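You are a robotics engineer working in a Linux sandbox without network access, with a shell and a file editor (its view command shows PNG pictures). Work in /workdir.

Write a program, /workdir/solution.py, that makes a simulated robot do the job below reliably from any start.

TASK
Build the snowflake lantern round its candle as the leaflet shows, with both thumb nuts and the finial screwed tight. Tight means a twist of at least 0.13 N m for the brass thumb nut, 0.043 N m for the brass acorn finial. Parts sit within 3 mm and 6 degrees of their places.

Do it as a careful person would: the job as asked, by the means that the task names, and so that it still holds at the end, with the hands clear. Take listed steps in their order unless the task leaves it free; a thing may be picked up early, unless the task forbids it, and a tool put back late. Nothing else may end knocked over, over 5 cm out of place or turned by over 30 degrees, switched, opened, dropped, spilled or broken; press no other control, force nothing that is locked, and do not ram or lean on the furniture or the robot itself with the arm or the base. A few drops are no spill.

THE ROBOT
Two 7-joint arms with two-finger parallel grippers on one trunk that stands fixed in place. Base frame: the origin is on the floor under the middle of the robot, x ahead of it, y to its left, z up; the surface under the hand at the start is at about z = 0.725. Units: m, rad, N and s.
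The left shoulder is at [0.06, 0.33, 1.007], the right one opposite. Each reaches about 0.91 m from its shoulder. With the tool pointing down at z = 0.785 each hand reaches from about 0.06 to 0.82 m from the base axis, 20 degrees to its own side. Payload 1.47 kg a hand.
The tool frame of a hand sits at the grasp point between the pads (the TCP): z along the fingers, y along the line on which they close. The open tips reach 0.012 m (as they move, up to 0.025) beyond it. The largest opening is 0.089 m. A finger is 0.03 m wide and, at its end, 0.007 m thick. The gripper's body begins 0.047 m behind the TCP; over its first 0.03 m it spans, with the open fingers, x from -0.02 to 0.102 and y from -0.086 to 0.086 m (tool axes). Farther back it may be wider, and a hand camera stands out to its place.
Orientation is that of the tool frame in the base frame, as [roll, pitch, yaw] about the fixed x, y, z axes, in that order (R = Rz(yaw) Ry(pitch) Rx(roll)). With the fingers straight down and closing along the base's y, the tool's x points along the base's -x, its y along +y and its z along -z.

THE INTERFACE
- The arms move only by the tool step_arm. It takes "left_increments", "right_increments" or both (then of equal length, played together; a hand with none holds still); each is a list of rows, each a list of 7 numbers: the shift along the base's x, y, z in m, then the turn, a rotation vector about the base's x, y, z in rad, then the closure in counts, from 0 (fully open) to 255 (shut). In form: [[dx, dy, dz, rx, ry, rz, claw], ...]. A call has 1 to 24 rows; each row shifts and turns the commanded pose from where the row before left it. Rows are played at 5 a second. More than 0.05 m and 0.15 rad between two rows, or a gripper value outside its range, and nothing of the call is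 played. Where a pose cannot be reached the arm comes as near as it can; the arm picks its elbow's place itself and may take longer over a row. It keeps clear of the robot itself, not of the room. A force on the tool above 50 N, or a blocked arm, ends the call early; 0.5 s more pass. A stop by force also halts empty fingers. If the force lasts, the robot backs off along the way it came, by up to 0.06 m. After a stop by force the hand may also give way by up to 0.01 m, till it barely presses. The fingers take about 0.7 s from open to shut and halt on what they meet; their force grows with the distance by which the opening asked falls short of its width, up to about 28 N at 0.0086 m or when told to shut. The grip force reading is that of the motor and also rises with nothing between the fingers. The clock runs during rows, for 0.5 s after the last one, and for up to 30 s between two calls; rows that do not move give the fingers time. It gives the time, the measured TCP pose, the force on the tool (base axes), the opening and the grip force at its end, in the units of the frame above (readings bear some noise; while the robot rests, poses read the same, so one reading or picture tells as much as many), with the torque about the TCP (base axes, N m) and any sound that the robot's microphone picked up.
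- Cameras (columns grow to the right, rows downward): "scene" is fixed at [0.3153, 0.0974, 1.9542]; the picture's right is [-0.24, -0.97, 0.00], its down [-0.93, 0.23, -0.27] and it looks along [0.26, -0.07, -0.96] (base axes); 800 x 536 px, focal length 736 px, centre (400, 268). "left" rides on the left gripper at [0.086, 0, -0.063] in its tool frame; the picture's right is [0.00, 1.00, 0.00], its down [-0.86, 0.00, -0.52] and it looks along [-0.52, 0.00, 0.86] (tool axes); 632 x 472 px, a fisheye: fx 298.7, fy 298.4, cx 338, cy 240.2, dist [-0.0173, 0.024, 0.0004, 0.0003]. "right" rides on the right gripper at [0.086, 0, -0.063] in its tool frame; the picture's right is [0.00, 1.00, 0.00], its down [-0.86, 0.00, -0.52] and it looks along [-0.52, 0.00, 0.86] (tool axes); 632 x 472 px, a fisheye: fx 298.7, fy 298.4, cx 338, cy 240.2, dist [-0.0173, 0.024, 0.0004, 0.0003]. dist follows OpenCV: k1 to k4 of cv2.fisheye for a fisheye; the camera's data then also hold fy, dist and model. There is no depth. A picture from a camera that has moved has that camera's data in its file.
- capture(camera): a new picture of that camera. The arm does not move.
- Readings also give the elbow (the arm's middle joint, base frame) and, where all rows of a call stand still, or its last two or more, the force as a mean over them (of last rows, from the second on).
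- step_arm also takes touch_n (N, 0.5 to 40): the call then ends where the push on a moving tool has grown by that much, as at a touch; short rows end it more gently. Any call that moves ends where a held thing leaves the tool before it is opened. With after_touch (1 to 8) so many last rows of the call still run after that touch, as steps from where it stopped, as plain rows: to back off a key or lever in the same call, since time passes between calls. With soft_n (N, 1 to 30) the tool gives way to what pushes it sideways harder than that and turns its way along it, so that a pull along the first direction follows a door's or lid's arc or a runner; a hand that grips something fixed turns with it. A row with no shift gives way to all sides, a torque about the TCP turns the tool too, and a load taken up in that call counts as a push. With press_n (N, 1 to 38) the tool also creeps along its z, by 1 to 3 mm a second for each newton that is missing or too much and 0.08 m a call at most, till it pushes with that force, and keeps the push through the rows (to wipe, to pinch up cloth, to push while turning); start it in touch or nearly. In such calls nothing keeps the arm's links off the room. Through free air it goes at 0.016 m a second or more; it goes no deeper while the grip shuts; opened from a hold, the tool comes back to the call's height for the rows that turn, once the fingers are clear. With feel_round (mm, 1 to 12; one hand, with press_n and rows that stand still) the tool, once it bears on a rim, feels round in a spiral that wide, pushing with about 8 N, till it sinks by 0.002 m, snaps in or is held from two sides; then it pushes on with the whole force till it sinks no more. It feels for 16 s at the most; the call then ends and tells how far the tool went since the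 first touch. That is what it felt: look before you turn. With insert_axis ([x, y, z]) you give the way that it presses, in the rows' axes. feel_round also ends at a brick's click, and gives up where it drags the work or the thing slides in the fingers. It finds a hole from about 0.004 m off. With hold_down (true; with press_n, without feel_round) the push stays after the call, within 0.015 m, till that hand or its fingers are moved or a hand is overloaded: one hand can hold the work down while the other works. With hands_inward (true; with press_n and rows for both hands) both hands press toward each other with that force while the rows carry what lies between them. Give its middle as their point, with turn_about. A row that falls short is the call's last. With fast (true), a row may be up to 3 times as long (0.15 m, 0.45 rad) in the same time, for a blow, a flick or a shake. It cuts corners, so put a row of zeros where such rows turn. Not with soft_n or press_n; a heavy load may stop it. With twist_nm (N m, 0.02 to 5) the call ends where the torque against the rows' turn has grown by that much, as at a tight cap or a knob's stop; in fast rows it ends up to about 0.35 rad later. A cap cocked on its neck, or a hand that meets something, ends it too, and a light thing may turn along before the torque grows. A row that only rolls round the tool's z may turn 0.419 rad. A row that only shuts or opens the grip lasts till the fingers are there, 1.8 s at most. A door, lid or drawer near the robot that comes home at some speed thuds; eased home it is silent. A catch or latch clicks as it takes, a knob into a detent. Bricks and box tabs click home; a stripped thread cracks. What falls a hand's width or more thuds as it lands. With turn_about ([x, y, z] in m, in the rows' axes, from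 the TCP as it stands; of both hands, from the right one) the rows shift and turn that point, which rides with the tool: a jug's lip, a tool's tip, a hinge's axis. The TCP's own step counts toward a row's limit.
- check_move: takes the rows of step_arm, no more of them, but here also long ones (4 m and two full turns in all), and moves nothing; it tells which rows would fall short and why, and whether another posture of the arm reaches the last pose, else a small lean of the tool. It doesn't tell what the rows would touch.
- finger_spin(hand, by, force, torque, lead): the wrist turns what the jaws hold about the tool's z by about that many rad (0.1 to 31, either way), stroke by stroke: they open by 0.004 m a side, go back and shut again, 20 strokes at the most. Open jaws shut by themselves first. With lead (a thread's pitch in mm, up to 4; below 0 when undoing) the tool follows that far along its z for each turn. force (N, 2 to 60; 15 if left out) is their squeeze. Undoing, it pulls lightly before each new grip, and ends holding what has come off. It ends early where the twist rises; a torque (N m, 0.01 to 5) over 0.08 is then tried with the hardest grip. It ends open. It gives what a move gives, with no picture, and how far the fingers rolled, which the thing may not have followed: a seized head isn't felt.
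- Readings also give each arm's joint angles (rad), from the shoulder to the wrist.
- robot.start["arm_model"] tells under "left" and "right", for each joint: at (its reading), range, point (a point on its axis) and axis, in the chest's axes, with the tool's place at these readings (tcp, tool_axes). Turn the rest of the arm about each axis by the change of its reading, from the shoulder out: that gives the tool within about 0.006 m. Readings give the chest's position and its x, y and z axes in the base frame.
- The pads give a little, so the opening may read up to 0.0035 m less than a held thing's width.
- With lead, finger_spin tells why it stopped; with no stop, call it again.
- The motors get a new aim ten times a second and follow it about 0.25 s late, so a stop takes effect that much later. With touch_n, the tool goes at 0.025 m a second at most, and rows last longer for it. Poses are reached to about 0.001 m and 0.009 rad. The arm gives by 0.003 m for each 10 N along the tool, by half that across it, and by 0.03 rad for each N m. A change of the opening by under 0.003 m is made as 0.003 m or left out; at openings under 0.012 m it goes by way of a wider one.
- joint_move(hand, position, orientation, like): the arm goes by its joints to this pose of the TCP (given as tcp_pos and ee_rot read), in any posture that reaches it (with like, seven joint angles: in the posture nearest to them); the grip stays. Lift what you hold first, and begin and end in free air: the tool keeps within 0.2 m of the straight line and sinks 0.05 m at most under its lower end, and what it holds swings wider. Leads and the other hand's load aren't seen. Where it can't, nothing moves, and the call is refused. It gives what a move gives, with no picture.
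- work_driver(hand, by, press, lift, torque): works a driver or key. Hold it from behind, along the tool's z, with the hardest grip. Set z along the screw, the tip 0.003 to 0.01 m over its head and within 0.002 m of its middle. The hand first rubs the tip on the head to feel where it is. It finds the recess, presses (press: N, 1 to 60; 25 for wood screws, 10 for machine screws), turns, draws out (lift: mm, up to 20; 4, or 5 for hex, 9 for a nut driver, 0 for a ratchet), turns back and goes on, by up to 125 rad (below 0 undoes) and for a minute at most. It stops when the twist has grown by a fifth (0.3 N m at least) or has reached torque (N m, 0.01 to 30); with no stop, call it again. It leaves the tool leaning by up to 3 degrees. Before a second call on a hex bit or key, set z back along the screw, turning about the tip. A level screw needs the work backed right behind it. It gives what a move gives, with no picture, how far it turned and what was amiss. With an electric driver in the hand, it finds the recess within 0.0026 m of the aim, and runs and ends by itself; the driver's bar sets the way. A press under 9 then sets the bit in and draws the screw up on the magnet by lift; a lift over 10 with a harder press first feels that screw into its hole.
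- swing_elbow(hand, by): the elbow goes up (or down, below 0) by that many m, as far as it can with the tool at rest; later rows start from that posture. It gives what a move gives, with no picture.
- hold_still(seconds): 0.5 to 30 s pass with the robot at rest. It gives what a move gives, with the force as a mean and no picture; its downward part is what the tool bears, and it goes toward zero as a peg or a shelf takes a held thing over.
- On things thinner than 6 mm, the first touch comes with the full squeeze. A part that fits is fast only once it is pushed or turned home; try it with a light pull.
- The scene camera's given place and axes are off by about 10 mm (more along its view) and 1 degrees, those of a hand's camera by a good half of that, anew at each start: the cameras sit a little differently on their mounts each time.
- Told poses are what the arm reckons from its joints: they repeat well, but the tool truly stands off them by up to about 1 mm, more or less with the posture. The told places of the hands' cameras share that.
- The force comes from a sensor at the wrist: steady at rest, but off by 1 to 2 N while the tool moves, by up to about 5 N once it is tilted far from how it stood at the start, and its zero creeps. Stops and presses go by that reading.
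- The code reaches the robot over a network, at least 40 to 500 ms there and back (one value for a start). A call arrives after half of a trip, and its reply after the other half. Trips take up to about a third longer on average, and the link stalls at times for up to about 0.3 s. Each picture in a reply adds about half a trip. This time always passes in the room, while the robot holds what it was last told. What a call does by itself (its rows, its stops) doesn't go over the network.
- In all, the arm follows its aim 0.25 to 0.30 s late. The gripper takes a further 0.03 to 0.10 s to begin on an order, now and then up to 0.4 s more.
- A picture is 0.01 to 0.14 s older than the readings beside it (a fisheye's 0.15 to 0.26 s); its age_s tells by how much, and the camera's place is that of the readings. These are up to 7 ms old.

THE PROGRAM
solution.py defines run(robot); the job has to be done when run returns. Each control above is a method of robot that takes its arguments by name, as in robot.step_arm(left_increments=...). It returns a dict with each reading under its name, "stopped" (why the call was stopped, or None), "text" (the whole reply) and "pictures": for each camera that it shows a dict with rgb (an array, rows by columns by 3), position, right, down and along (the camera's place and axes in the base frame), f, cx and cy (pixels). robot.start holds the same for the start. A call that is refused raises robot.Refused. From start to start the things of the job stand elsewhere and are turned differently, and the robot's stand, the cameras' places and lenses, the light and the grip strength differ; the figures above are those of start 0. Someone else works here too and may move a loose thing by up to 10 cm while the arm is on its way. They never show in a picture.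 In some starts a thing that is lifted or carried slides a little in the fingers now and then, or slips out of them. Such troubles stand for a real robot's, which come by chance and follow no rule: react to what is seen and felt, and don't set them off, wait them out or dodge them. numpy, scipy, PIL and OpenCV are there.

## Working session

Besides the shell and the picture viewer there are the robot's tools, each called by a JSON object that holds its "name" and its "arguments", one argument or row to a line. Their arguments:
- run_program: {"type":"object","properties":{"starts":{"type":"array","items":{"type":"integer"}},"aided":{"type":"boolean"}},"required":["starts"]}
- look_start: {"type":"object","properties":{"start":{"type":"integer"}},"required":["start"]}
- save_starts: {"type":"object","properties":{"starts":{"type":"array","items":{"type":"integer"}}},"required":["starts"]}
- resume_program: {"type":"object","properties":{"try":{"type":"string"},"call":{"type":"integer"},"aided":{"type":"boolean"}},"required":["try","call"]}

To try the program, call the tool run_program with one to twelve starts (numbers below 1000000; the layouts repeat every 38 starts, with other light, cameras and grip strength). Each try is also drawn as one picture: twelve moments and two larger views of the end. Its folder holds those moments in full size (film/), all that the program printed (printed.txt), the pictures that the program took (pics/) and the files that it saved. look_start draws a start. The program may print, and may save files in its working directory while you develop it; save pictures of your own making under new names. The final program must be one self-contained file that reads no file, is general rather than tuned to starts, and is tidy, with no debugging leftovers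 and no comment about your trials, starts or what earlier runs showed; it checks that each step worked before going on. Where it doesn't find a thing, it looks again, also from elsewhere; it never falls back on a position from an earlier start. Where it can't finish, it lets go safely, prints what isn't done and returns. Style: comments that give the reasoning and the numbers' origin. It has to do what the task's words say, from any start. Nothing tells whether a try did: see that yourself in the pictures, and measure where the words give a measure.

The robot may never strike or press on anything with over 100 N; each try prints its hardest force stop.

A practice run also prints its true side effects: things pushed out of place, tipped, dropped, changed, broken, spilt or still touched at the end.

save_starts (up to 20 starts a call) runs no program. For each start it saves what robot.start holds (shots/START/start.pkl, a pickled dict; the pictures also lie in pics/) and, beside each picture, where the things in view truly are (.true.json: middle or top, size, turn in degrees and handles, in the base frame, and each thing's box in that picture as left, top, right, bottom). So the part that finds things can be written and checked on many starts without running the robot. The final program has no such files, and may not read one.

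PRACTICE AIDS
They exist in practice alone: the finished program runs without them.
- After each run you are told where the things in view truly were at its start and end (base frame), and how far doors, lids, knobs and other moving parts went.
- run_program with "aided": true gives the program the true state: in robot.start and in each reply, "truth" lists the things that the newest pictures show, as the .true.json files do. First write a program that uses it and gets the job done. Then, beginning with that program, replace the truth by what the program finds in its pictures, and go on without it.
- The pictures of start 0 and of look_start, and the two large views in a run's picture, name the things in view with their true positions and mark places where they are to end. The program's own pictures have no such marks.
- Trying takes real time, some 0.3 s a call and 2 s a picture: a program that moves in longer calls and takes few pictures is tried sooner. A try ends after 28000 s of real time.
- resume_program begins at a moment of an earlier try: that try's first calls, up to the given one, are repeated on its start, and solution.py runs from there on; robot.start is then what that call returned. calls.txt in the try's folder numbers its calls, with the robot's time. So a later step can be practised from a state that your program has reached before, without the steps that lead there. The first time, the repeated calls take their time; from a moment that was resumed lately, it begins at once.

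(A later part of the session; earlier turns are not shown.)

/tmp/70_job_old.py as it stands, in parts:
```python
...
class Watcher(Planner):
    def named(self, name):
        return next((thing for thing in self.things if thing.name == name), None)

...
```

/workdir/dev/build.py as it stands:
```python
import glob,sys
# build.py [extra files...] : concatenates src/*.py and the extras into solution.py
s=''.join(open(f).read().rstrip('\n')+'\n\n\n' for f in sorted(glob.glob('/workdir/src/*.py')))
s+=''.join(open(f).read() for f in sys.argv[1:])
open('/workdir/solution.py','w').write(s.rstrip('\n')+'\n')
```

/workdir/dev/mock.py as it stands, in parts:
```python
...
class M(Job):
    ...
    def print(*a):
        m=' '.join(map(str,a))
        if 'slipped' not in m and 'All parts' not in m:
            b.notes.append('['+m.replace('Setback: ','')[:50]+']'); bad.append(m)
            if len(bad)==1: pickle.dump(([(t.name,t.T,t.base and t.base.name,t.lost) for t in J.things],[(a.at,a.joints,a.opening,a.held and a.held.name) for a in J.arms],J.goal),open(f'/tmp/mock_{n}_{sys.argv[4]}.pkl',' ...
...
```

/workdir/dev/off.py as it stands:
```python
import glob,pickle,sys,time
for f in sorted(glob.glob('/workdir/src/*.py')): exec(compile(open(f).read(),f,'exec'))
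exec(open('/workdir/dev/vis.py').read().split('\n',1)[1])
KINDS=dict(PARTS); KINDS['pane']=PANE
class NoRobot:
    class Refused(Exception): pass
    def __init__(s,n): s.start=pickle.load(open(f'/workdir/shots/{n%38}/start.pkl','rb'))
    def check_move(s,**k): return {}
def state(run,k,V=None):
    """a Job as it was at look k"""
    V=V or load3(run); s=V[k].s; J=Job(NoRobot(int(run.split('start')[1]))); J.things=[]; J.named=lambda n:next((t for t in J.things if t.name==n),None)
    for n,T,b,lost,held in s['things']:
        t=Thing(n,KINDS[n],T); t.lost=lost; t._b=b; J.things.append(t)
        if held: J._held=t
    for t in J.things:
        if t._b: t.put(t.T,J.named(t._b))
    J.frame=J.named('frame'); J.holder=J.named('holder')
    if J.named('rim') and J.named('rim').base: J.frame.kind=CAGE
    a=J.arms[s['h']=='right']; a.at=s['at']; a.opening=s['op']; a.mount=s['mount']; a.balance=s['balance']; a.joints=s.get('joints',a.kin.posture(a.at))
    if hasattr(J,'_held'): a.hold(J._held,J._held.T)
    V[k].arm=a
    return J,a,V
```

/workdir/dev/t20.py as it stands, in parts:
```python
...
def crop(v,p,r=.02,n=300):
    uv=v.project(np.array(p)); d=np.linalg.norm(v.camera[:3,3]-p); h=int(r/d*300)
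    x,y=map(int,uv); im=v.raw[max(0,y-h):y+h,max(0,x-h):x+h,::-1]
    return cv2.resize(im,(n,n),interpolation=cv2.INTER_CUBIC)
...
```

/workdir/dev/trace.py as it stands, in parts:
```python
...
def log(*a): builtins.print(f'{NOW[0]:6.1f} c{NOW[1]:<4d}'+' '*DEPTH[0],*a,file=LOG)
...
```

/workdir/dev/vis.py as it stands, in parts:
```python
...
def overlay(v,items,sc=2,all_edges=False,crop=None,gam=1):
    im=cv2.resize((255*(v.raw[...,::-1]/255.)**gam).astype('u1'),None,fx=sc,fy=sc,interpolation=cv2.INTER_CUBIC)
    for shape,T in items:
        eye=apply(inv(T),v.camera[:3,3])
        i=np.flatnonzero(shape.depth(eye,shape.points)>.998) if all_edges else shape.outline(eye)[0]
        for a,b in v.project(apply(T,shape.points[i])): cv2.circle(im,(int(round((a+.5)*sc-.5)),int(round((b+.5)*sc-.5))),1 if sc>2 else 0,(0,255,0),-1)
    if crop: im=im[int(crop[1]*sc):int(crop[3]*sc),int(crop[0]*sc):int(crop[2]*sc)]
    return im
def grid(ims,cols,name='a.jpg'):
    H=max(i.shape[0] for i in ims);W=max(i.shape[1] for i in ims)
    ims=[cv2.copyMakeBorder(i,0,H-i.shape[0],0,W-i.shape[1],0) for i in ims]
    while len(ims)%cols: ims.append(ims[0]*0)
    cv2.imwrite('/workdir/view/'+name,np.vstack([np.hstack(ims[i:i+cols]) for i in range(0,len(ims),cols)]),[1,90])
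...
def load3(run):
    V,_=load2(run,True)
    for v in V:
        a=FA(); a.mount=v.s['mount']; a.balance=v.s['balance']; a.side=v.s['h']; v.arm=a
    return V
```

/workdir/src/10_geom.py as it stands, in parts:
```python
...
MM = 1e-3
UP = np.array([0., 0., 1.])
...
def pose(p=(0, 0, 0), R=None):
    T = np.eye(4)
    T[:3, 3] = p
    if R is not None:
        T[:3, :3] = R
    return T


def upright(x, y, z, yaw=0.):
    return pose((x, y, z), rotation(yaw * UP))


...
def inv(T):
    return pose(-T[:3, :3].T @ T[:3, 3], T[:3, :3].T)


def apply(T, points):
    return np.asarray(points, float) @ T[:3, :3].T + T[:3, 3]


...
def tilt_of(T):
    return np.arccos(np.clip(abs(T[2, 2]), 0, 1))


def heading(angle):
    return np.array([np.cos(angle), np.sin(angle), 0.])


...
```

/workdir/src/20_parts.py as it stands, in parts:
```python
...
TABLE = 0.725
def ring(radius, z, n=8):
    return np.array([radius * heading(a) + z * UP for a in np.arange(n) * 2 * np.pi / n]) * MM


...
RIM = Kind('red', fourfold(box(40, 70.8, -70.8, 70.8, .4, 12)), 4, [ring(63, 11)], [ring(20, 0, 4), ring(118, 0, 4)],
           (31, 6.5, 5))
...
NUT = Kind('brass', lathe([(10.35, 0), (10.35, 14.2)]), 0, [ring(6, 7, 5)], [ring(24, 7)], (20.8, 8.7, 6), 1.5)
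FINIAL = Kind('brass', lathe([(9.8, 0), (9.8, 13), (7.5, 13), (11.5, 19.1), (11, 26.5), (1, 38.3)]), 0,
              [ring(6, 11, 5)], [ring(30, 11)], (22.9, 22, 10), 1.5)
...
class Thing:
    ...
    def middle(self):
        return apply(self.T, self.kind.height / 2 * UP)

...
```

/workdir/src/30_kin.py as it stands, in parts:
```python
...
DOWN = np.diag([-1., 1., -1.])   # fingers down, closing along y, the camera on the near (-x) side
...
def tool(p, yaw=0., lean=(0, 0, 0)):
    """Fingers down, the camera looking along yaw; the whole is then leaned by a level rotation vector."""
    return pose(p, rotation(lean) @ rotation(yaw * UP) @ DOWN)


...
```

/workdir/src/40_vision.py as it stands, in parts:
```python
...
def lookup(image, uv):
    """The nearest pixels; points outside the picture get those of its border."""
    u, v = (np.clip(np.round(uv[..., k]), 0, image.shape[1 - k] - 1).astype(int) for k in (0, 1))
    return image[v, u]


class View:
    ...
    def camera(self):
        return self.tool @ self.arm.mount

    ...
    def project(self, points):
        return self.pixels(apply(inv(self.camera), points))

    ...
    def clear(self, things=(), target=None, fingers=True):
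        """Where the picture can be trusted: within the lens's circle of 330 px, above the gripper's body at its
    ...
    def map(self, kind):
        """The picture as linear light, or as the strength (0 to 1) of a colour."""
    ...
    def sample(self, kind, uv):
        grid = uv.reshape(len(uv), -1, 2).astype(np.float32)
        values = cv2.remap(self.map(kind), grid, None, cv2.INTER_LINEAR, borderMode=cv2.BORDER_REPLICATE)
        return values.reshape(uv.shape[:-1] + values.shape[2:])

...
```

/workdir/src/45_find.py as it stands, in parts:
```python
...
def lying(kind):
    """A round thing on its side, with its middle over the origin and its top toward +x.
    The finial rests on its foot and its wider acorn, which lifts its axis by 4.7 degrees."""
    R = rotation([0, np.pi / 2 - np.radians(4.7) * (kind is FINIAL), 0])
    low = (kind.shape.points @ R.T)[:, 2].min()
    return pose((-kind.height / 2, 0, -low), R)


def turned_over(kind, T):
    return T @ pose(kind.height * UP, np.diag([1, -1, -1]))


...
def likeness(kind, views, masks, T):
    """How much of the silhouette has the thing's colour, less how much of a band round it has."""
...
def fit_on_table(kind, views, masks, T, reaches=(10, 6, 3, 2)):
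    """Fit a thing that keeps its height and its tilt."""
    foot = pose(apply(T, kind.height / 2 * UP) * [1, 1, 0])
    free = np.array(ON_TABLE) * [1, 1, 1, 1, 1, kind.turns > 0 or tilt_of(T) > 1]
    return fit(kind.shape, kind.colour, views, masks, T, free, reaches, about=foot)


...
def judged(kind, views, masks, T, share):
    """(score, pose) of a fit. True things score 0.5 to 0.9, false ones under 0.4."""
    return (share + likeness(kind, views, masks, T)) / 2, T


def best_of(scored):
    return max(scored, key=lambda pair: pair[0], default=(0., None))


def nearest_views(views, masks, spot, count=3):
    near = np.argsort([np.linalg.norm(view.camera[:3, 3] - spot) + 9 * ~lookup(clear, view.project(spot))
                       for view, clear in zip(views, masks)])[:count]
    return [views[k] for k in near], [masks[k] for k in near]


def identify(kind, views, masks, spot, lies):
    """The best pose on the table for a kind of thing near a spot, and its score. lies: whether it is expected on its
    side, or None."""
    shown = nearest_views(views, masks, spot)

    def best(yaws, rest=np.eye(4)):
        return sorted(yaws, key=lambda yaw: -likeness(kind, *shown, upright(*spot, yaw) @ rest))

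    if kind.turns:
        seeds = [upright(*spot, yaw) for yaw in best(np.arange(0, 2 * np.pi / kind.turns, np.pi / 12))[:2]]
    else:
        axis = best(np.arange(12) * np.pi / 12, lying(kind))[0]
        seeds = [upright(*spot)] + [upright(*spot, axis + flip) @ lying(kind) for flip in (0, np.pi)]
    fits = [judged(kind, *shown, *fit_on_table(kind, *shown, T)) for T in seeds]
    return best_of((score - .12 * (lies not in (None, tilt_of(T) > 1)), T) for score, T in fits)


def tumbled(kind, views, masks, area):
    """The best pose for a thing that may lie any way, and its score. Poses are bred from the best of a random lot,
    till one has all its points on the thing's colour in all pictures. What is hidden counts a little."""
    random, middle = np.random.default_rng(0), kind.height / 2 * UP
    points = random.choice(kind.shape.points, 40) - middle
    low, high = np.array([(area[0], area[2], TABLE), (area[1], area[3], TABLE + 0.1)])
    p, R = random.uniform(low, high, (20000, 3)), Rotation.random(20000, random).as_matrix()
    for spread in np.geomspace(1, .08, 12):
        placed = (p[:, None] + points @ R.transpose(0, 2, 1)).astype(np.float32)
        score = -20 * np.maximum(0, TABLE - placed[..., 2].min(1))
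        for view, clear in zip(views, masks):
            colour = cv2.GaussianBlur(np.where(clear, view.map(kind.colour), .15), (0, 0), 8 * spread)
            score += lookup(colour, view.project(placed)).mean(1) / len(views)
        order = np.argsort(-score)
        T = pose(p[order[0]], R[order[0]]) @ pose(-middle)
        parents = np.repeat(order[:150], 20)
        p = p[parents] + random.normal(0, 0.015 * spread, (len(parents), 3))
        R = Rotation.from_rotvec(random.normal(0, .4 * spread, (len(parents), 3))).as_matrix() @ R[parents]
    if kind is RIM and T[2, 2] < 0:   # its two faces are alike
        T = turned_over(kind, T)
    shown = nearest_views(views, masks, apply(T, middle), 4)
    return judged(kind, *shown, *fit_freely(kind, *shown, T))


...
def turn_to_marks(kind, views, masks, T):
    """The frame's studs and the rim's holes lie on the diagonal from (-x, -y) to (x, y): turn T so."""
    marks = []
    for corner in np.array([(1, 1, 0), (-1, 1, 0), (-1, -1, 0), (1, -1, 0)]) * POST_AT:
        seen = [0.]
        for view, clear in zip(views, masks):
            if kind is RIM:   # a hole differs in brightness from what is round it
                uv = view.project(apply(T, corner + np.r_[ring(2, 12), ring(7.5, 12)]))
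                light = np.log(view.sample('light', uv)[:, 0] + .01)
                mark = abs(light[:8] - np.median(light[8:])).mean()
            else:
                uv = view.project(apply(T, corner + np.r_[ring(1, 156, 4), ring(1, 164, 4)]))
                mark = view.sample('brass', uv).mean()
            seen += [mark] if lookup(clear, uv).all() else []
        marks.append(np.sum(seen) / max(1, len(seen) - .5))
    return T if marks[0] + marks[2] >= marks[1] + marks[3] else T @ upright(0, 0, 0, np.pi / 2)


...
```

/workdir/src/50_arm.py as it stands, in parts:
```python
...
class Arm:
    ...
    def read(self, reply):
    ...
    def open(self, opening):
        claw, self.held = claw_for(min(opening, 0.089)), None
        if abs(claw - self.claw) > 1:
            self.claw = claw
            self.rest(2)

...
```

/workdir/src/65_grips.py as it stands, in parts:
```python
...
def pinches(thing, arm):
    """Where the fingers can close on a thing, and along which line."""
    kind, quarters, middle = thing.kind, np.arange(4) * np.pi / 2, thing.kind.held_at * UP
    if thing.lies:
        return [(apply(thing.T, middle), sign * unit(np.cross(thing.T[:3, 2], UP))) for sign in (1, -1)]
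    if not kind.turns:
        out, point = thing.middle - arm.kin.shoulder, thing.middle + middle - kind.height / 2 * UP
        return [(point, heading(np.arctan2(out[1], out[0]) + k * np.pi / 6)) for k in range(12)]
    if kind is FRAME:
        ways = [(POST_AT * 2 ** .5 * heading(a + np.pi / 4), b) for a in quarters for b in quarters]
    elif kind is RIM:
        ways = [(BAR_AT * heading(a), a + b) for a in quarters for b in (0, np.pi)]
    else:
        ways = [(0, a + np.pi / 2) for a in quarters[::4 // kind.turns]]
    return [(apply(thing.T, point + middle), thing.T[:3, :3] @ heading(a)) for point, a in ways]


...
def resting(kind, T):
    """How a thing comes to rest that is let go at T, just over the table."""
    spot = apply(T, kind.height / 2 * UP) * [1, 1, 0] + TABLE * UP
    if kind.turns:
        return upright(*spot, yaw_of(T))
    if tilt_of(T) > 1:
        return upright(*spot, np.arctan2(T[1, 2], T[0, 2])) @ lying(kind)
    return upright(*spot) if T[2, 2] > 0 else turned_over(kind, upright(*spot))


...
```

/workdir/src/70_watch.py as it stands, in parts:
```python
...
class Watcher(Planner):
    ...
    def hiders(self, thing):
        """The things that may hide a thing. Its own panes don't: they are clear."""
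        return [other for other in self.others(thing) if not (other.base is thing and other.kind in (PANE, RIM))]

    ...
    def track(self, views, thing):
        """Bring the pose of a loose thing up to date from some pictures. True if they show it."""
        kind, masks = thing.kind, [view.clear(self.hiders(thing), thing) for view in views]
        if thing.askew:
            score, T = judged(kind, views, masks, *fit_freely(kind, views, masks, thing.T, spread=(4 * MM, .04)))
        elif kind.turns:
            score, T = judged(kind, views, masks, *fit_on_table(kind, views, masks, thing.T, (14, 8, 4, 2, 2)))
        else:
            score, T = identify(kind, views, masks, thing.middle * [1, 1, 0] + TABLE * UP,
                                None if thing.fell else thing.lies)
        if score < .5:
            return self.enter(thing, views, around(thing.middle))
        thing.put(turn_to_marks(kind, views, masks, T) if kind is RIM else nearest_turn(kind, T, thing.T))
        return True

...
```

```bash
cd /workdir; grep -E 'c47[5-7] |c48[0-3] ' runs/031*/log.txt | cut -c1-170; cat dev/vis.py | head -60; cat src/40_vision.py
```

```text
 925.1 c477     look 11 right <0.3653 0.0199 0.8275 y106.4 t17.3>
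 925.1 c477    = see 1.0316 other nut <0.3763 -0.0049 0.7250 y0.0 t0.0> ttilt 90 err [1.3, -2.9, -3.9] yaw -16.0 
 925.1 c477   = take False op 0.0389 
 925.1 c477   take left other nut <0.3763 -0.0049 0.7534 y-16.6 t0.0>
 925.1 c477    park right
 936.9 c483     look 12 left <0.3755 -0.0042 0.8289 y-16.6 t0.4>
 936.9 c483    = see 1.0290 other nut <0.3727 0.0042 0.7353 y-74.0 t90.0> ttilt 90 err [-0.3, -0.6, -0.7] yaw -0.0 
 936.9 c483   = take False op 0.0389 
 936.9 c483   take left other nut <0.3768 -0.0100 0.7558 y-74.0 t17.2>
 936.9 c483    park right
for f in ('10_geom','20_parts','30_kin','40_vision','45_find'): exec(open(f'/workdir/src/{f}.py').read())
import pickle,sys,time
from scipy.optimize import least_squares
class FA:
    def __init__(s): s.mount=MOUNT.copy(); s.balance=np.ones(3)
def mkview(arm,pic,p,e,op):
    arm.at=pose(p,Rotation.from_euler('xyz',e).as_matrix()); arm.opening=op; return View(pic,arm)
def wb(views):
    c=np.concatenate([v.raw[60:300:4,150:520:4].reshape(-1,3) for v in views]).astype(float)
    c=c[(c.min(1)>90)&(c.max(1)<245)&(c.max(1)/c.min(1).clip(1)<1.3)]; return np.median(c.mean(1,keepdims=True)/c,0)
def load(run,arms=None):
    S=pickle.load(open(f'/workdir/runs/{run}/shots.pkl','rb')); arms=arms or {'left':FA(),'right':FA()}
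    V=[mkview(arms[s['h']],s['pic'],s['p'],s['e'],s['op']) for s in S]
    for v,s in zip(V,S): v.s=s
    for a in arms.values():
        w=[v for v in V if v.arm is a]
        if w: a.balance=wb(w)
    return V,arms
def overlay(v,items,sc=2,all_edges=False,crop=None,gam=1):
    im=cv2.resize((255*(v.raw[...,::-1]/255.)**gam).astype('u1'),None,fx=sc,fy=sc,interpolation=cv2.INTER_CUBIC)
    for shape,T in items:
        eye=apply(inv(T),v.camera[:3,3])
        i=np.flatnonzero(shape.depth(eye,shape.points)>.998) if all_edges else shape.outline(eye)[0]
        for a,b in v.project(apply(T,shape.points[i])): cv2.circle(im,(int(round((a+.5)*sc-.5)),int(round((b+.5)*sc-.5))),1 if sc>2 else 0,(0,255,0),-1)
    if crop: im=im[int(crop[1]*sc):int(crop[3]*sc),int(crop[0]*sc):int(crop[2]*sc)]
    return im
def grid(ims,cols,name='a.jpg'):
    H=max(i.shape[0] for i in ims);W=max(i.shape[1] for i in ims)
    ims=[cv2.copyMakeBorder(i,0,H-i.shape[0],0,W-i.shape[1],0) for i in ims]
    while len(ims)%cols: ims.append(ims[0]*0)
    cv2.imwrite('/workdir/view/'+name,np.vstack([np.hstack(ims[i:i+cols]) for i in range(0,len(ims),cols)]),[1,90])
def rect(v,T,o,ex,ey,xr,yr,ppm=20,gr=2,gam=.6):
    xs=np.arange(xr[0],xr[1],1/ppm); ys=np.arange(yr[1],yr[0],-1/ppm); X,Y=np.meshgrid(xs,ys)
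    uv=v.project(apply(T,(np.array(o,float)+X[...,None]*ex+Y[...,None]*ey)*1e-3)).astype('f4')
    im=cv2.remap(v.raw[...,::-1].copy(),uv[...,0],uv[...,1],cv2.INTER_CUBIC); im=(255*(im/255.)**gam).astype('u1')
    for x in np.arange(np.ceil(xr[0]/gr)*gr,xr[1],gr):
        u=int(round((x-xr[0])*ppm)); cv2.putText(im,'%g'%x,(u-8,12),0,.35,(255,0,0),1)
        for y in np.arange(np.ceil(yr[0]/gr)*gr,yr[1],gr):
            w=int(round((yr[1]-y)*ppm)); cv2.circle(im,(u,w),1,(0,255,0),-1); cv2.putText(im,'%g'%y,(0,w+4),0,.35,(255,0,0),1)
    return im
X,Y,Z=np.eye(3)
from scipy.spatial import cKDTree
def geofit(f,G,sig,colour,views,T,spread,reaches=(14,8,5,3,2,2),spacing=.002,per_view=0.3):
    keys=list(G); G=dict(G); G0=dict(G); nk=len(keys); sig=np.array(sig,float); x=np.zeros(6); PV=[np.zeros(3) for v in views]
    for it,reach in enumerate(reaches):
        sh=Shape(f(G),spacing); dP=np.array([(Shape(f({**G,k:G[k]+.01}),counts=sh.counts).points-sh.points)/.01 for k in keys]); tree=cKDTree(sh.points)
        ms=[v.edges(sh,colour,shifted(T@nudge(x),pv),reach) for v,pv in zip(views,PV)]; ii=[tree.query(m[0])[1] for m in ms]
        g1=np.array([G[k]-G0[k] for k in keys])
        def res(z): return np.concatenate([((v.project(apply(shifted(T@nudge(z[nk:nk+6]),z[nk+6+3*j:][:3]),m[0]+np.tensordot(z[:nk]*1e3-g1,dP[:,i],1)))-m[1])*m[2]).sum(1) for j,(v,m,i) in enumerate(zip(views,ms,ii))])
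        z=settle(res,np.r_[g1*MM,x,np.concatenate(PV)],np.r_[sig*MM*(it>0),spread,np.full(3*len(views),per_view*MM)],max(.5,reach/2.5))
        G={k:G0[k]+z[j]*1e3 for j,k in enumerate(keys)}; x=z[nk:nk+6]; PV=list(z[nk+6:].reshape(-1,3))
    r=res(z); T=T@nudge(x); print(colour,{k:round(float(v),2) for k,v in G.items()},(T[:3,3]*1e3).round(1),round(np.degrees(yaw_of(T)),1),'med',np.median(abs(r)).round(2),len(r),sum(m[3] for m in ms),(np.array(PV)*1e3).round(1).tolist())
    return G,T,Shape(f(G),.001)
def load2(run,keep=False):
    if '/' not in run: run='/workdir/runs/'+run
    f=open(run+'/shots.pkl','rb'); V=[]; arms={'left':FA(),'right':FA()}
    while True:
        try: s=pickle.load(f)
        except EOFError: break
        s['pic']['rgb']=cv2.imdecode(s['pic']['rgb'],1); a=arms[s['h']]; a.side=s['h']; a.at=s['at']; a.opening=s['op']; v=View(s['pic'],a); v.s=s; V.append(v)
# ---------------------------------------------------------------- vision

# The camera on its nominal mount, in the tool frame: it looks 31.1 degrees toward the fingers.
MOUNT = pose((0.086, 0, -0.063), rotation([0, -0.5429, 0]) @ rotation(np.pi / 2 * UP))

# How strongly a white-balanced colour is of a kind, as a share of its brightness, and the share that
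# counts as the full colour. The table gives 0 in all of them, in light and in shade.
COLOURS = {
    'red': (lambda r, g, b: r - 2 * g + b, 0.14),
    'green': (lambda r, g, b: g - np.maximum(r, b - 4), 0.06),
    'wood': (lambda r, g, b: np.minimum(r, g) - b, 0.09),
    'brass': (lambda r, g, b: np.minimum(r, g) - b, 0.09),
    'cream': (lambda r, g, b: g - b, 0.033),
    'other': (lambda *rgb: np.maximum(np.ptp(rgb, axis=0) - 8, 90 - np.max(rgb, 0)), 0.05),   # anything but the table
}
HUES = dict(red=0, green=1, wood=2, brass=2, cream=2, glass=3)


def lookup(image, uv):
    """The nearest pixels; points outside the picture get those of its border."""
    u, v = (np.clip(np.round(uv[..., k]), 0, image.shape[1 - k] - 1).astype(int) for k in (0, 1))
    return image[v, u]


class View:
    """A picture of a hand's camera, with the tool's pose and opening at that moment."""

    def __init__(self, picture, arm):
        self.lens, self.arm = {k: picture[k] for k in ('f', 'fy', 'cx', 'cy', 'dist')}, arm
        self.tool, self.opening = arm.at.copy(), round(arm.opening, 4)
        self.raw = np.asarray(picture['rgb'], np.uint8)
        self.maps = {}

    @property
    def camera(self):
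        return self.tool @ self.arm.mount

    @property
    def rgb(self):
        return self.raw * self.arm.balance

    def pixels(self, q):
        """Where points given in the camera's frame fall in the picture (OpenCV's fisheye model)."""
        lens, r = self.lens, np.maximum(np.hypot(q[..., 0], q[..., 1]), 1e-12)
        angle = np.arctan2(r, q[..., 2])
        scale = angle * np.polyval([*lens['dist'][::-1], 1], angle ** 2) / r
        return np.stack([lens['cx'] + lens['f'] * scale * q[..., 0], lens['cy'] + lens['fy'] * scale * q[..., 1]], -1)

    def project(self, points):
        return self.pixels(apply(inv(self.camera), points))

    def silhouette(self, shape, T, within=np.inf):
        """The pixels of those of a shape's solids that come within a distance of the camera."""
        mask, seen = np.zeros(self.raw.shape[:2], np.uint8), inv(self.camera) @ T
        for points in shape.hulls:
            q = apply(seen, points)
            uv = self.pixels(q[q[:, 2] > 0])
            if len(uv) > 2 and np.linalg.norm(q, axis=1).min() < within:
                cv2.fillConvexPoly(mask, cv2.convexHull(np.round(16 * uv).astype(np.int32)), 1, shift=4)
        return mask

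    def clear(self, things=(), target=None, fingers=True):
        """Where the picture can be trusted: within the lens's circle of 330 px, above the gripper's body at its
        foot, and off the fingers and the given things. What lies behind a target and is of another colour
        does no harm."""
        mask = np.ones(self.raw.shape[:2], np.uint8)
        cv2.circle(mask, (int(self.lens['cx']), int(self.lens['cy'])), 330, 0, -1)
        mask[[0, -1]], mask[:, [0, -1]], mask[-46:] = 1, 1, 1
        if fingers:
            mask |= self.silhouette(hand_cover(self.opening), self.tool)
        for thing in things:
            within = np.inf
            if target and thing.kind is LEAFLET:   # it stands behind all else, and has every colour but brass
                within = 0 if target.kind.colour == 'brass' or target.askew else np.inf
            elif target and HUES[thing.kind.colour] != HUES[target.kind.colour]:
                within = np.linalg.norm(target.middle - self.camera[:3, 3])
            mask |= self.silhouette(thing.kind.shape, thing.T, within)
        return cv2.dilate(mask, np.ones((7, 7), np.uint8)) == 0

    def map(self, kind):
        """The picture as linear light, or as the strength (0 to 1) of a colour."""
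        if kind not in self.maps:
            rgb = self.rgb.astype(np.float32)
            if kind == 'light':
                self.maps[kind] = (rgb / 255) ** 2.2
                return self.maps[kind]
            rgb = cv2.GaussianBlur(rgb, (0, 0), .7)
            if kind == 'black':
                value = (110 - rgb.max(2)) / 60
            else:
                share, full = COLOURS[kind]
                value = share(*rgb.transpose(2, 0, 1)) / (rgb.sum(2) + 40) / full
                if kind == 'cream':   # wood and brass are far more yellow
                    value = np.minimum(value, 4 - value)
                if kind == 'brass':   # brass may mirror a lamp: a small patch, brighter than the table round it
                    green, pale = rgb[..., 1], (rgb.min(2) > 90).astype(np.float32)
                    table = cv2.blur(green * pale, (91, 91)) / (cv2.blur(pale, (91, 91)) + 1e-3) + 1
                    patch = cv2.morphologyEx(green, cv2.MORPH_TOPHAT, np.ones((61, 61), np.uint8))
                    value = np.maximum(value, np.minimum((green / table - 1.13) / .08, (patch - 20) / 10))
                    value = cv2.morphologyEx(value, cv2.MORPH_CLOSE, np.ones((5, 5), np.uint8))
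            self.maps[kind] = np.clip(value, 0, 1).astype(np.float32)
        return self.maps[kind]

    def sample(self, kind, uv):
        grid = uv.reshape(len(uv), -1, 2).astype(np.float32)
        values = cv2.remap(self.map(kind), grid, None, cv2.INTER_LINEAR, borderMode=cv2.BORDER_REPLICATE)
        return values.reshape(uv.shape[:-1] + values.shape[2:])

    def edges(self, shape, colour, T, reach, clear):
        """Look for the outline of a shape at T within reach pixels of where it should be.
        Gives the model's points, the pixels found, the normals there, and how many were looked for."""
        seen = inv(self.camera) @ T
        i, out = shape.outline(inv(seen)[:3, 3])
        points = shape.points[i]
        keep = lookup(clear, self.pixels(apply(seen, points)))
        i, out, points = i[keep], out[keep], points[keep]
        if not len(i):
            return points, np.zeros((0, 2)), np.zeros((0, 2)), 0
        uv = self.pixels(apply(seen, points))
        along = unit(self.pixels(apply(seen, points + 1e-4 * shape.along[i])) - uv)
        normal = along[:, ::-1] * [-1, 1]
        normal *= np.sign((normal * (self.pixels(apply(seen, points + 1e-4 * out)) - uv)).sum(1))[:, None]

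        def profile(kind, middle, steps):
            return self.sample(kind, middle[:, None, None] + steps[:, None, None] * normal[:, None, None]
                               + np.arange(-1, 2)[:, None] * along[:, None, None]).mean(2)

        # First the step in colour, the nearer the better ...
        steps = np.arange(-reach - 2.5, reach + 2.6, .5)
        strength = profile(colour, uv, steps)
        drop = strength[:, :-10] - strength[:, 10:]
        best = np.argmax(np.minimum(drop, .7) + strength[:, 3:-7] - strength[:, 7:-3]
                         - .2 * abs(steps[5:-5]) / reach, axis=1)
        found = drop[np.arange(len(i)), best] > .35
        uv = uv + steps[5:-5][best, None] * normal
        # ... then, since blur mixes light linearly, the place where half of each side's light is there.
        steps = np.arange(-2.5, 2.6, .5)
        for _ in range(2):
            light = profile('light', uv, steps)
            contrast = light[:, 0] - light[:, -1]
            share = ((light - light[:, -1:]) * contrast[:, None]).sum(2) / ((contrast ** 2).sum(1)[:, None] + 1e-9)
            share = np.clip(share, 0, 1)
            uv = uv + (.25 * (share[:, 1:] + share[:, :-1]).sum(1) - 2.5)[:, None] * normal
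        return points[found], uv[found], normal[found], len(i)


def settle(residuals, x, spread, scale):
    """Robust least squares. spread is how far each unknown may be off zero, scale the size of an outlier."""
    free = np.flatnonzero(spread)
    for _ in range(4):
        r = residuals(x)
        J = np.array([(residuals(x + 1e-5 * np.eye(len(x))[k]) - r) / 1e-5 for k in free]).T
        # Neighbouring edge points err alike, so each counts as 1 px although it scatters by 0.2 px.
        w = 1 / (1 + (r / scale) ** 2) ** 1.5
        x = x.copy()
        x[free] -= np.linalg.solve(J.T @ (w[:, None] * J) + np.diag(spread[free] ** -2.),
                                   J.T @ (w * r) + x[free] / spread[free] ** 2)
    return x


def fit(shape, colour, views, masks, T, spread, reaches=(10, 6, 3, 2), about=None):
    """Fit a shape's pose to its outline; spread says how far it may shift and turn in the frame about.
    Gives the pose and the share of the outline that was found."""
    about = T if about is None else about
    x, local = np.zeros(6), inv(about) @ T
    cameras = [inv(view.camera) @ about for view in views]
    for reach in reaches:
        found = [view.edges(shape, colour, about @ nudge(x) @ local, reach, clear) for view, clear in zip(views, masks)]
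        if sum(len(f[0]) for f in found) < 8:
            return T, 0.

        def residuals(x):
            moved = nudge(x) @ local
            return np.concatenate([((view.pixels(apply(camera @ moved, points)) - uv) * normal).sum(1)
                                   for view, camera, (points, uv, normal, _) in zip(views, cameras, found)])

        x = settle(residuals, x, np.array(spread, float), max(.6, reach / 2.5))
    return about @ nudge(x) @ local, (abs(residuals(x)) < 1.2).sum() / sum(f[3] for f in found)


def white_balance(views):
    """The gains that make the table grey; it fills most of the pictures' middle."""
    rgb = np.concatenate([view.raw[60:300:4, 150:520:4].reshape(-1, 3) for view in views]).astype(float)
    pale = rgb[(rgb.min(1) > 70) & (rgb.max(1) < 245) & (rgb.max(1) < 1.35 * rgb.min(1))]
    return np.median(pale.mean(1, keepdims=True) / pale, axis=0) if len(pale) else np.ones(3)


def calibrate(arm, views, frame=None, others=()):
    """Find how the camera sits on its mount (some 5 mm and 5 mrad off) from the outline of the fingers.
    The lantern's frame, seen from several sides, pins the camera's tilt down; its pose is corrected too."""
    spread = np.array([6 * MM] * 3 + [.007] * 3 + [0.02, 0.02, 0, 0, 0, .1]) * np.repeat([1, frame is not None], 6)
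    x = np.r_[(inv(MOUNT) @ arm.mount)[:3, 3], rotvec(inv(MOUNT) @ arm.mount), np.zeros(6)]
    for reach in (32, 20, 12, 6, 3, 2) if frame is None else (8, 5, 3, 2, 2):
        found = []
        for view in views:
            points, uv, normal, _ = view.edges(finger_tips(view.opening), 'black', view.tool, reach,
                                               view.clear(fingers=False))
            tip = points[:, 2] > finger_reach(view.opening) - 0.031   # farther back the links join the outline
            found.append((view, False, points[tip], uv[tip], normal[tip]))
            if frame:
                found.append((view, True, *view.edges(frame.kind.shape, 'red', frame.T @ nudge(x[6:]), reach,
                                                      view.clear(others, frame))[:3]))

        def residuals(x):
            seen = inv(MOUNT @ nudge(x[:6]))
            return np.concatenate([
                ((view.pixels(apply(seen @ inv(view.tool) @ frame.T @ nudge(x[6:]) if on_table else seen, points))
                  - uv) * normal).sum(1) for view, on_table, points, uv, normal in found])

        x = settle(residuals, x, spread, max(.5, reach / 2.5))
        arm.mount = MOUNT @ nudge(x[:6])
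    if frame:
        frame.put(frame.T @ nudge(x[6:]))
```

```bash
cd /workdir; cat > dev/t30.py <<'E'
exec(open('/workdir/dev/off.py').read())
J,a,V=state('031_start15',11); v=V[11]; t=J.named('other nut')
masks=[v.clear(J.hiders(t),t)]; spot=t.middle*[1,1,0]+TABLE*UP
print(spot,[x for x in v.s['truth'] if 'nut' in x['name']])
shown=[v],masks
axis=sorted(np.arange(12)*np.pi/12,key=lambda y:-likeness(NUT,*shown,upright(*spot,y)@lying(NUT)))[0]
ims=[]; c=v.project(t.middle); crop=(c[0]-50,c[1]-50,c[0]+50,c[1]+50)
for T in [upright(*spot),upright(*spot,axis)@lying(NUT),t.T]:
    sc,P=judged(NUT,*shown,*fit_on_table(NUT,*shown,T)); print(sc,np.degrees(axis),apply(P,NUT.height/2*UP),P[:3,2])
    ims.append(overlay(v,[(NUT.shape,P)],4,crop=crop))
ims.append(cv2.resize(cv2.cvtColor((v.map('brass')*255).astype('u1'),cv2.COLOR_GRAY2BGR),None,fx=4,fy=4)[int(crop[1]*4):int(crop[3]*4),int(crop[0]*4):int(crop[2]*4)])
grid(ims,4)
E
python dev/t30.py
```

```text
[ 3.70382806e-01 -6.12680277e-04  7.25000000e-01] [{'name': 'brass thumb nut', 'centre': [0.375, -0.002, 0.736], 'size': [0.021, 0.021, 0.014], 'yaw': 16.0, 'tilt': 90, 'foot_top_z': [0.722, 0.749]}]
0.9116132024164095 150.0 [ 0.37634929 -0.00485686  0.7321    ] [0. 0. 1.]
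0.703517046686752 150.0 [ 0.37555123 -0.00206759  0.73528589] [-9.94865375e-01  1.01207146e-01  2.22044605e-16]
0.9436470023798736 150.0 [ 0.37545839 -0.00194963  0.73528589] [-2.77489398e-01  9.60728699e-01  2.22044605e-16]
```

View /workdir/view/a.jpg

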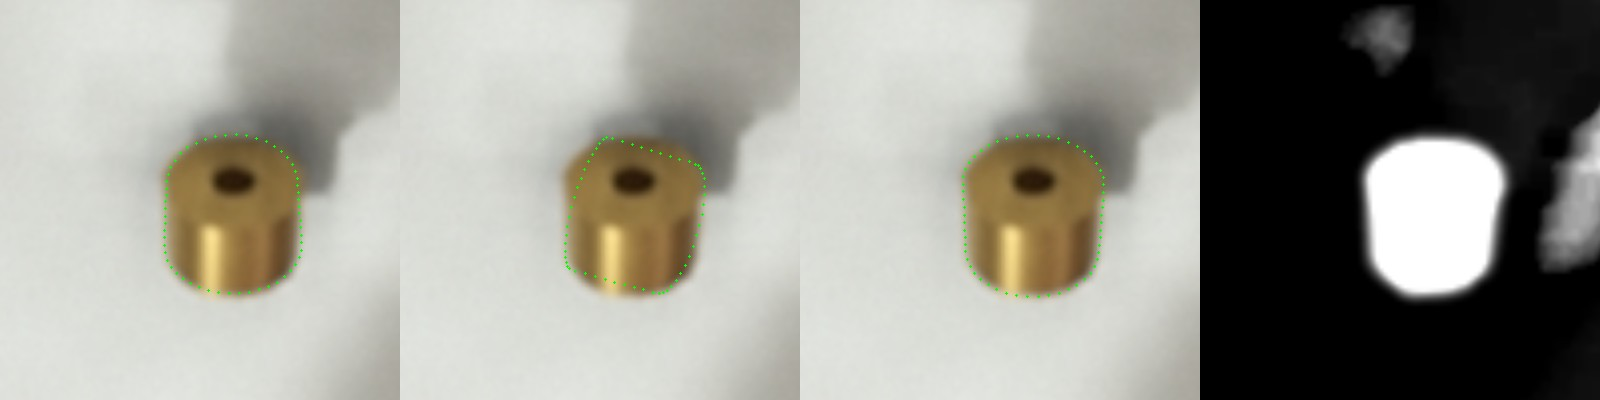

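```bash
cd /workdir; python - <<'E'
f='src/45_find.py'; s=open(f).read()
a=s.index('def identify('); b=s.index('def tumbled(')
s=s[:a]+'''def hole(view, T, middle):
    """By how much the 6 mm hole at a point of a part's face is darker than what is round it (a logarithm)."""
    uv = view.project(apply(T, middle + np.r_[ring(1.5, 0), ring(7, 0)]))
    light = np.log(view.sample('light', uv)[:, 0] + .01)
    return np.median(light[8:]) - light[:8]


def identify(kind, views, masks, spot, lies):
    """The score and the best pose on the table for a kind of thing near a spot. lies: whether it is expected on its
    side, or None."""
    def fitted(T):
        score, T = judged(kind, *shown, *fit_on_table(kind, *shown, T))
        return score - .12 * (lies not in (None, tilt_of(T) > 1)), T

    def likeliest(yaws, rest):
        return sorted((upright(*spot, yaw) @ rest for yaw in yaws), key=lambda T: -likeness(kind, *shown, T))

    def bore(T):
        return np.mean([np.clip(hole(view, T, kind.height * UP * (apply(inv(T), view.camera[:3, 3])[2] > 0)), 0, 1)
                        for view in shown[0]])

    shown = nearest_views(views, masks, spot)
    if kind.turns:
        return best_of(map(fitted, likeliest(np.arange(0, 2 * np.pi / kind.turns, np.pi / 12), np.eye(4))[:2]))
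    fits = [fitted(upright(*spot))]
    for _ in range(2):   # the axis is only found at the right spot, and that only by a fit
        T = likeliest(np.arange(12) * np.pi / 12, lying(kind))[0]
        fits += map(fitted, [T, T @ upright(0, 0, 0, np.pi) @ pose(kind.height * UP, DOWN)][:1 + (kind is FINIAL)])
        spot = foot_of(kind, best_of(fits[1:])[1])
    # From 45 degrees above, only its bore tells a standing nut from a lying one.
    return max(fits, key=lambda found: found[0] + (.2 * bore(found[1]) if kind is NUT else 0))


'''+s[b:]
# the finial's other way round has to rest on the table too
s=s.replace('''        T = likeliest(np.arange(12) * np.pi / 12, lying(kind))[0]
        fits += map(fitted, [T, T @ upright(0, 0, 0, np.pi) @ pose(kind.height * UP, DOWN)][:1 + (kind is FINIAL)])
''','''        fits += map(fitted, likeliest(np.arange(24) * np.pi / 12, lying(kind))[:1])
''') if False else s
s=s.replace('''        return sorted((upright(*spot, yaw) @ rest for yaw in yaws), key=lambda T: -likeness(kind, *shown, T))''','''        return sorted(yaws, key=lambda yaw: -likeness(kind, *shown, upright(*spot, yaw) @ rest))''')
s=s.replace('''        return best_of(map(fitted, likeliest(np.arange(0, 2 * np.pi / kind.turns, np.pi / 12), np.eye(4))[:2]))''','''        yaws = likeliest(np.arange(0, 2 * np.pi / kind.turns, np.pi / 12), np.eye(4))
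        return best_of(fitted(upright(*spot, yaw)) for yaw in yaws[:2])''')
s=s.replace('''        T = likeliest(np.arange(12) * np.pi / 12, lying(kind))[0]
        fits += map(fitted, [T, T @ upright(0, 0, 0, np.pi) @ pose(kind.height * UP, DOWN)][:1 + (kind is FINIAL)])
''','''        axis = likeliest(np.arange(12) * np.pi / 12, lying(kind))[0]
        fits += [fitted(upright(*spot, axis + k * np.pi) @ lying(kind)) for k in range(2 if kind is FINIAL else 1)]
''')
s=s.replace('''def turned_over(''','''def spot_of(kind, T):
    """The point of the table under a thing's middle."""
    return apply(T, kind.height / 2 * UP) * [1, 1, 0] + TABLE * UP


def turned_over(''').replace('foot_of(','spot_of(')
s=s.replace('''    foot = pose(apply(T, kind.height / 2 * UP) * [1, 1, 0])
''','').replace("reaches, about=foot)","reaches, about=pose(spot_of(kind, T)))")
a=s.index("            if kind is RIM:   # a hole differs"); b=s.index("        marks.append(")
s=s[:a]+'''            if kind is RIM:   # a hole may be darker or, where the table shows through it, lighter
                uv = view.project(apply(T, corner + ring(7, 12)))
                mark = abs(hole(view, T, corner + 12 * MM * UP)).mean()
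            else:
                uv = view.project(apply(T, corner + np.r_[ring(1, 156, 4), ring(1, 164, 4)]))
                mark = view.sample('brass', uv).mean()
            seen += [mark] if lookup(clear, uv).all() else []
'''+s[b:]
s=s.replace("np.r_[ring(1.5, 0), ring(7, 0)]","np.r_[ring(2, 0), ring(7.5, 0)]").replace("corner + ring(7, 12)","corner + ring(7.5, 12)")
open(f,'w').write(s)
f='src/65_grips.py'; s=open(f).read()
s=s.replace("    spot = apply(T, kind.height / 2 * UP) * [1, 1, 0] + TABLE * UP\n","    spot = spot_of(kind, T)\n")
s=s.replace("out, point = thing.middle - arm.kin.shoulder, thing.middle + middle - kind.height / 2 * UP","out, point = thing.middle - arm.kin.shoulder, spot_of(kind, thing.T) + middle")
open(f,'w').write(s)
f='src/70_watch.py'; s=open(f).read()
s=s.replace('''identify(kind, views, masks, thing.middle * [1, 1, 0] + TABLE * UP,
                                None if thing.fell else thing.lies)''','''identify(kind, views, masks, spot_of(kind, thing.T), None if thing.fell else thing.lies)''')
open(f,'w').write(s)
E
sed -n '/^def hole/,/^def tumbled/p' src/45_find.py
cat > dev/t31.py <<'E'
# all close looks at loose round things in some runs: identify without expectation, from a spot that is off
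exec(open('/workdir/dev/off.py').read())
rng=np.random.default_rng(0); n=bad=0; t0=time.time()
for run in sys.argv[1:]:
    V=load3(run)
    for k,v in enumerate(V):
        for w in v.s['truth'] or []:
            kind=NUT if 'nut' in w['name'] else FINIAL if 'finial' in w['name'] else None
            if kind is None or w['centre'][2]>.75 or np.linalg.norm(v.tool[:3,3]-w['centre'])>.13 or any(h for *_,h in v.s['things']): continue
            J,a,_=state(run,k,V); t=min((t for t in J.things if t.kind is kind),key=lambda t:np.linalg.norm(t.middle-w['centre']))
            if np.linalg.norm(t.middle-w['centre'])>.03: continue
            masks=[v.clear(J.hiders(t),t)]
            if not lookup(masks[0],v.project(np.array(w['centre']))): continue
            spot=np.array([*w['centre'][:2],TABLE])+.005*heading(rng.uniform(0,7))
            sc,T=identify(kind,[v],masks,spot,None); lies=45<w['tilt']<135; e=np.linalg.norm((apply(T,kind.height/2*UP)-w['centre'])[:2])
            n+=1
            if lies!=(tilt_of(T)>1) or e>.0025 or sc<.55: bad+=1; print(run,k,w['name'],w['tilt'],'got',round(np.degrees(tilt_of(T))),round(sc,2),round(e*1e3,1))
print(n,bad,time.time()-t0)
E
python dev/t31.py 031_start15 028_start15 027_start19 027_start13 027_start14 027_start17 027_start16
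```

```text
def hole(view, T, middle):
    """By how much the 6 mm hole at a point of a part's face is darker than what is round it (a logarithm)."""
    uv = view.project(apply(T, middle + np.r_[ring(2, 0), ring(7.5, 0)]))
    light = np.log(view.sample('light', uv)[:, 0] + .01)
    return np.median(light[8:]) - light[:8]


def identify(kind, views, masks, spot, lies):
    """The score and the best pose on the table for a kind of thing near a spot. lies: whether it is expected on its
    side, or None."""
    def fitted(T):
        score, T = judged(kind, *shown, *fit_on_table(kind, *shown, T))
        return score - .12 * (lies not in (None, tilt_of(T) > 1)), T

    def likeliest(yaws, rest):
        return sorted(yaws, key=lambda yaw: -likeness(kind, *shown, upright(*spot, yaw) @ rest))

    def bore(T):
        return np.mean([np.clip(hole(view, T, kind.height * UP * (apply(inv(T), view.camera[:3, 3])[2] > 0)), 0, 1)
                        for view in shown[0]])

    shown = nearest_views(views, masks, spot)
    if kind.turns:
        yaws = likeliest(np.arange(0, 2 * np.pi / kind.turns, np.pi / 12), np.eye(4))
        return best_of(fitted(upright(*spot, yaw)) for yaw in yaws[:2])
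    fits = [fitted(upright(*spot))]
    for _ in range(2):   # the axis is only found at the right spot, and that only by a fit
        axis = likeliest(np.arange(12) * np.pi / 12, lying(kind))[0]
        fits += [fitted(upright(*spot, axis + k * np.pi) @ lying(kind)) for k in range(2 if kind is FINIAL else 1)]
        spot = spot_of(kind, best_of(fits[1:])[1])
    # From 45 degrees above, only its bore tells a standing nut from a lying one.
    return max(fits, key=lambda found: found[0] + (.2 * bore(found[1]) if kind is NUT else 0))


def tumbled(kind, views, masks, area):
72 0 8.858888626098633
```

```bash
cd /workdir; python dev/build.py dev/trace.py
```

```text
(no output)
```

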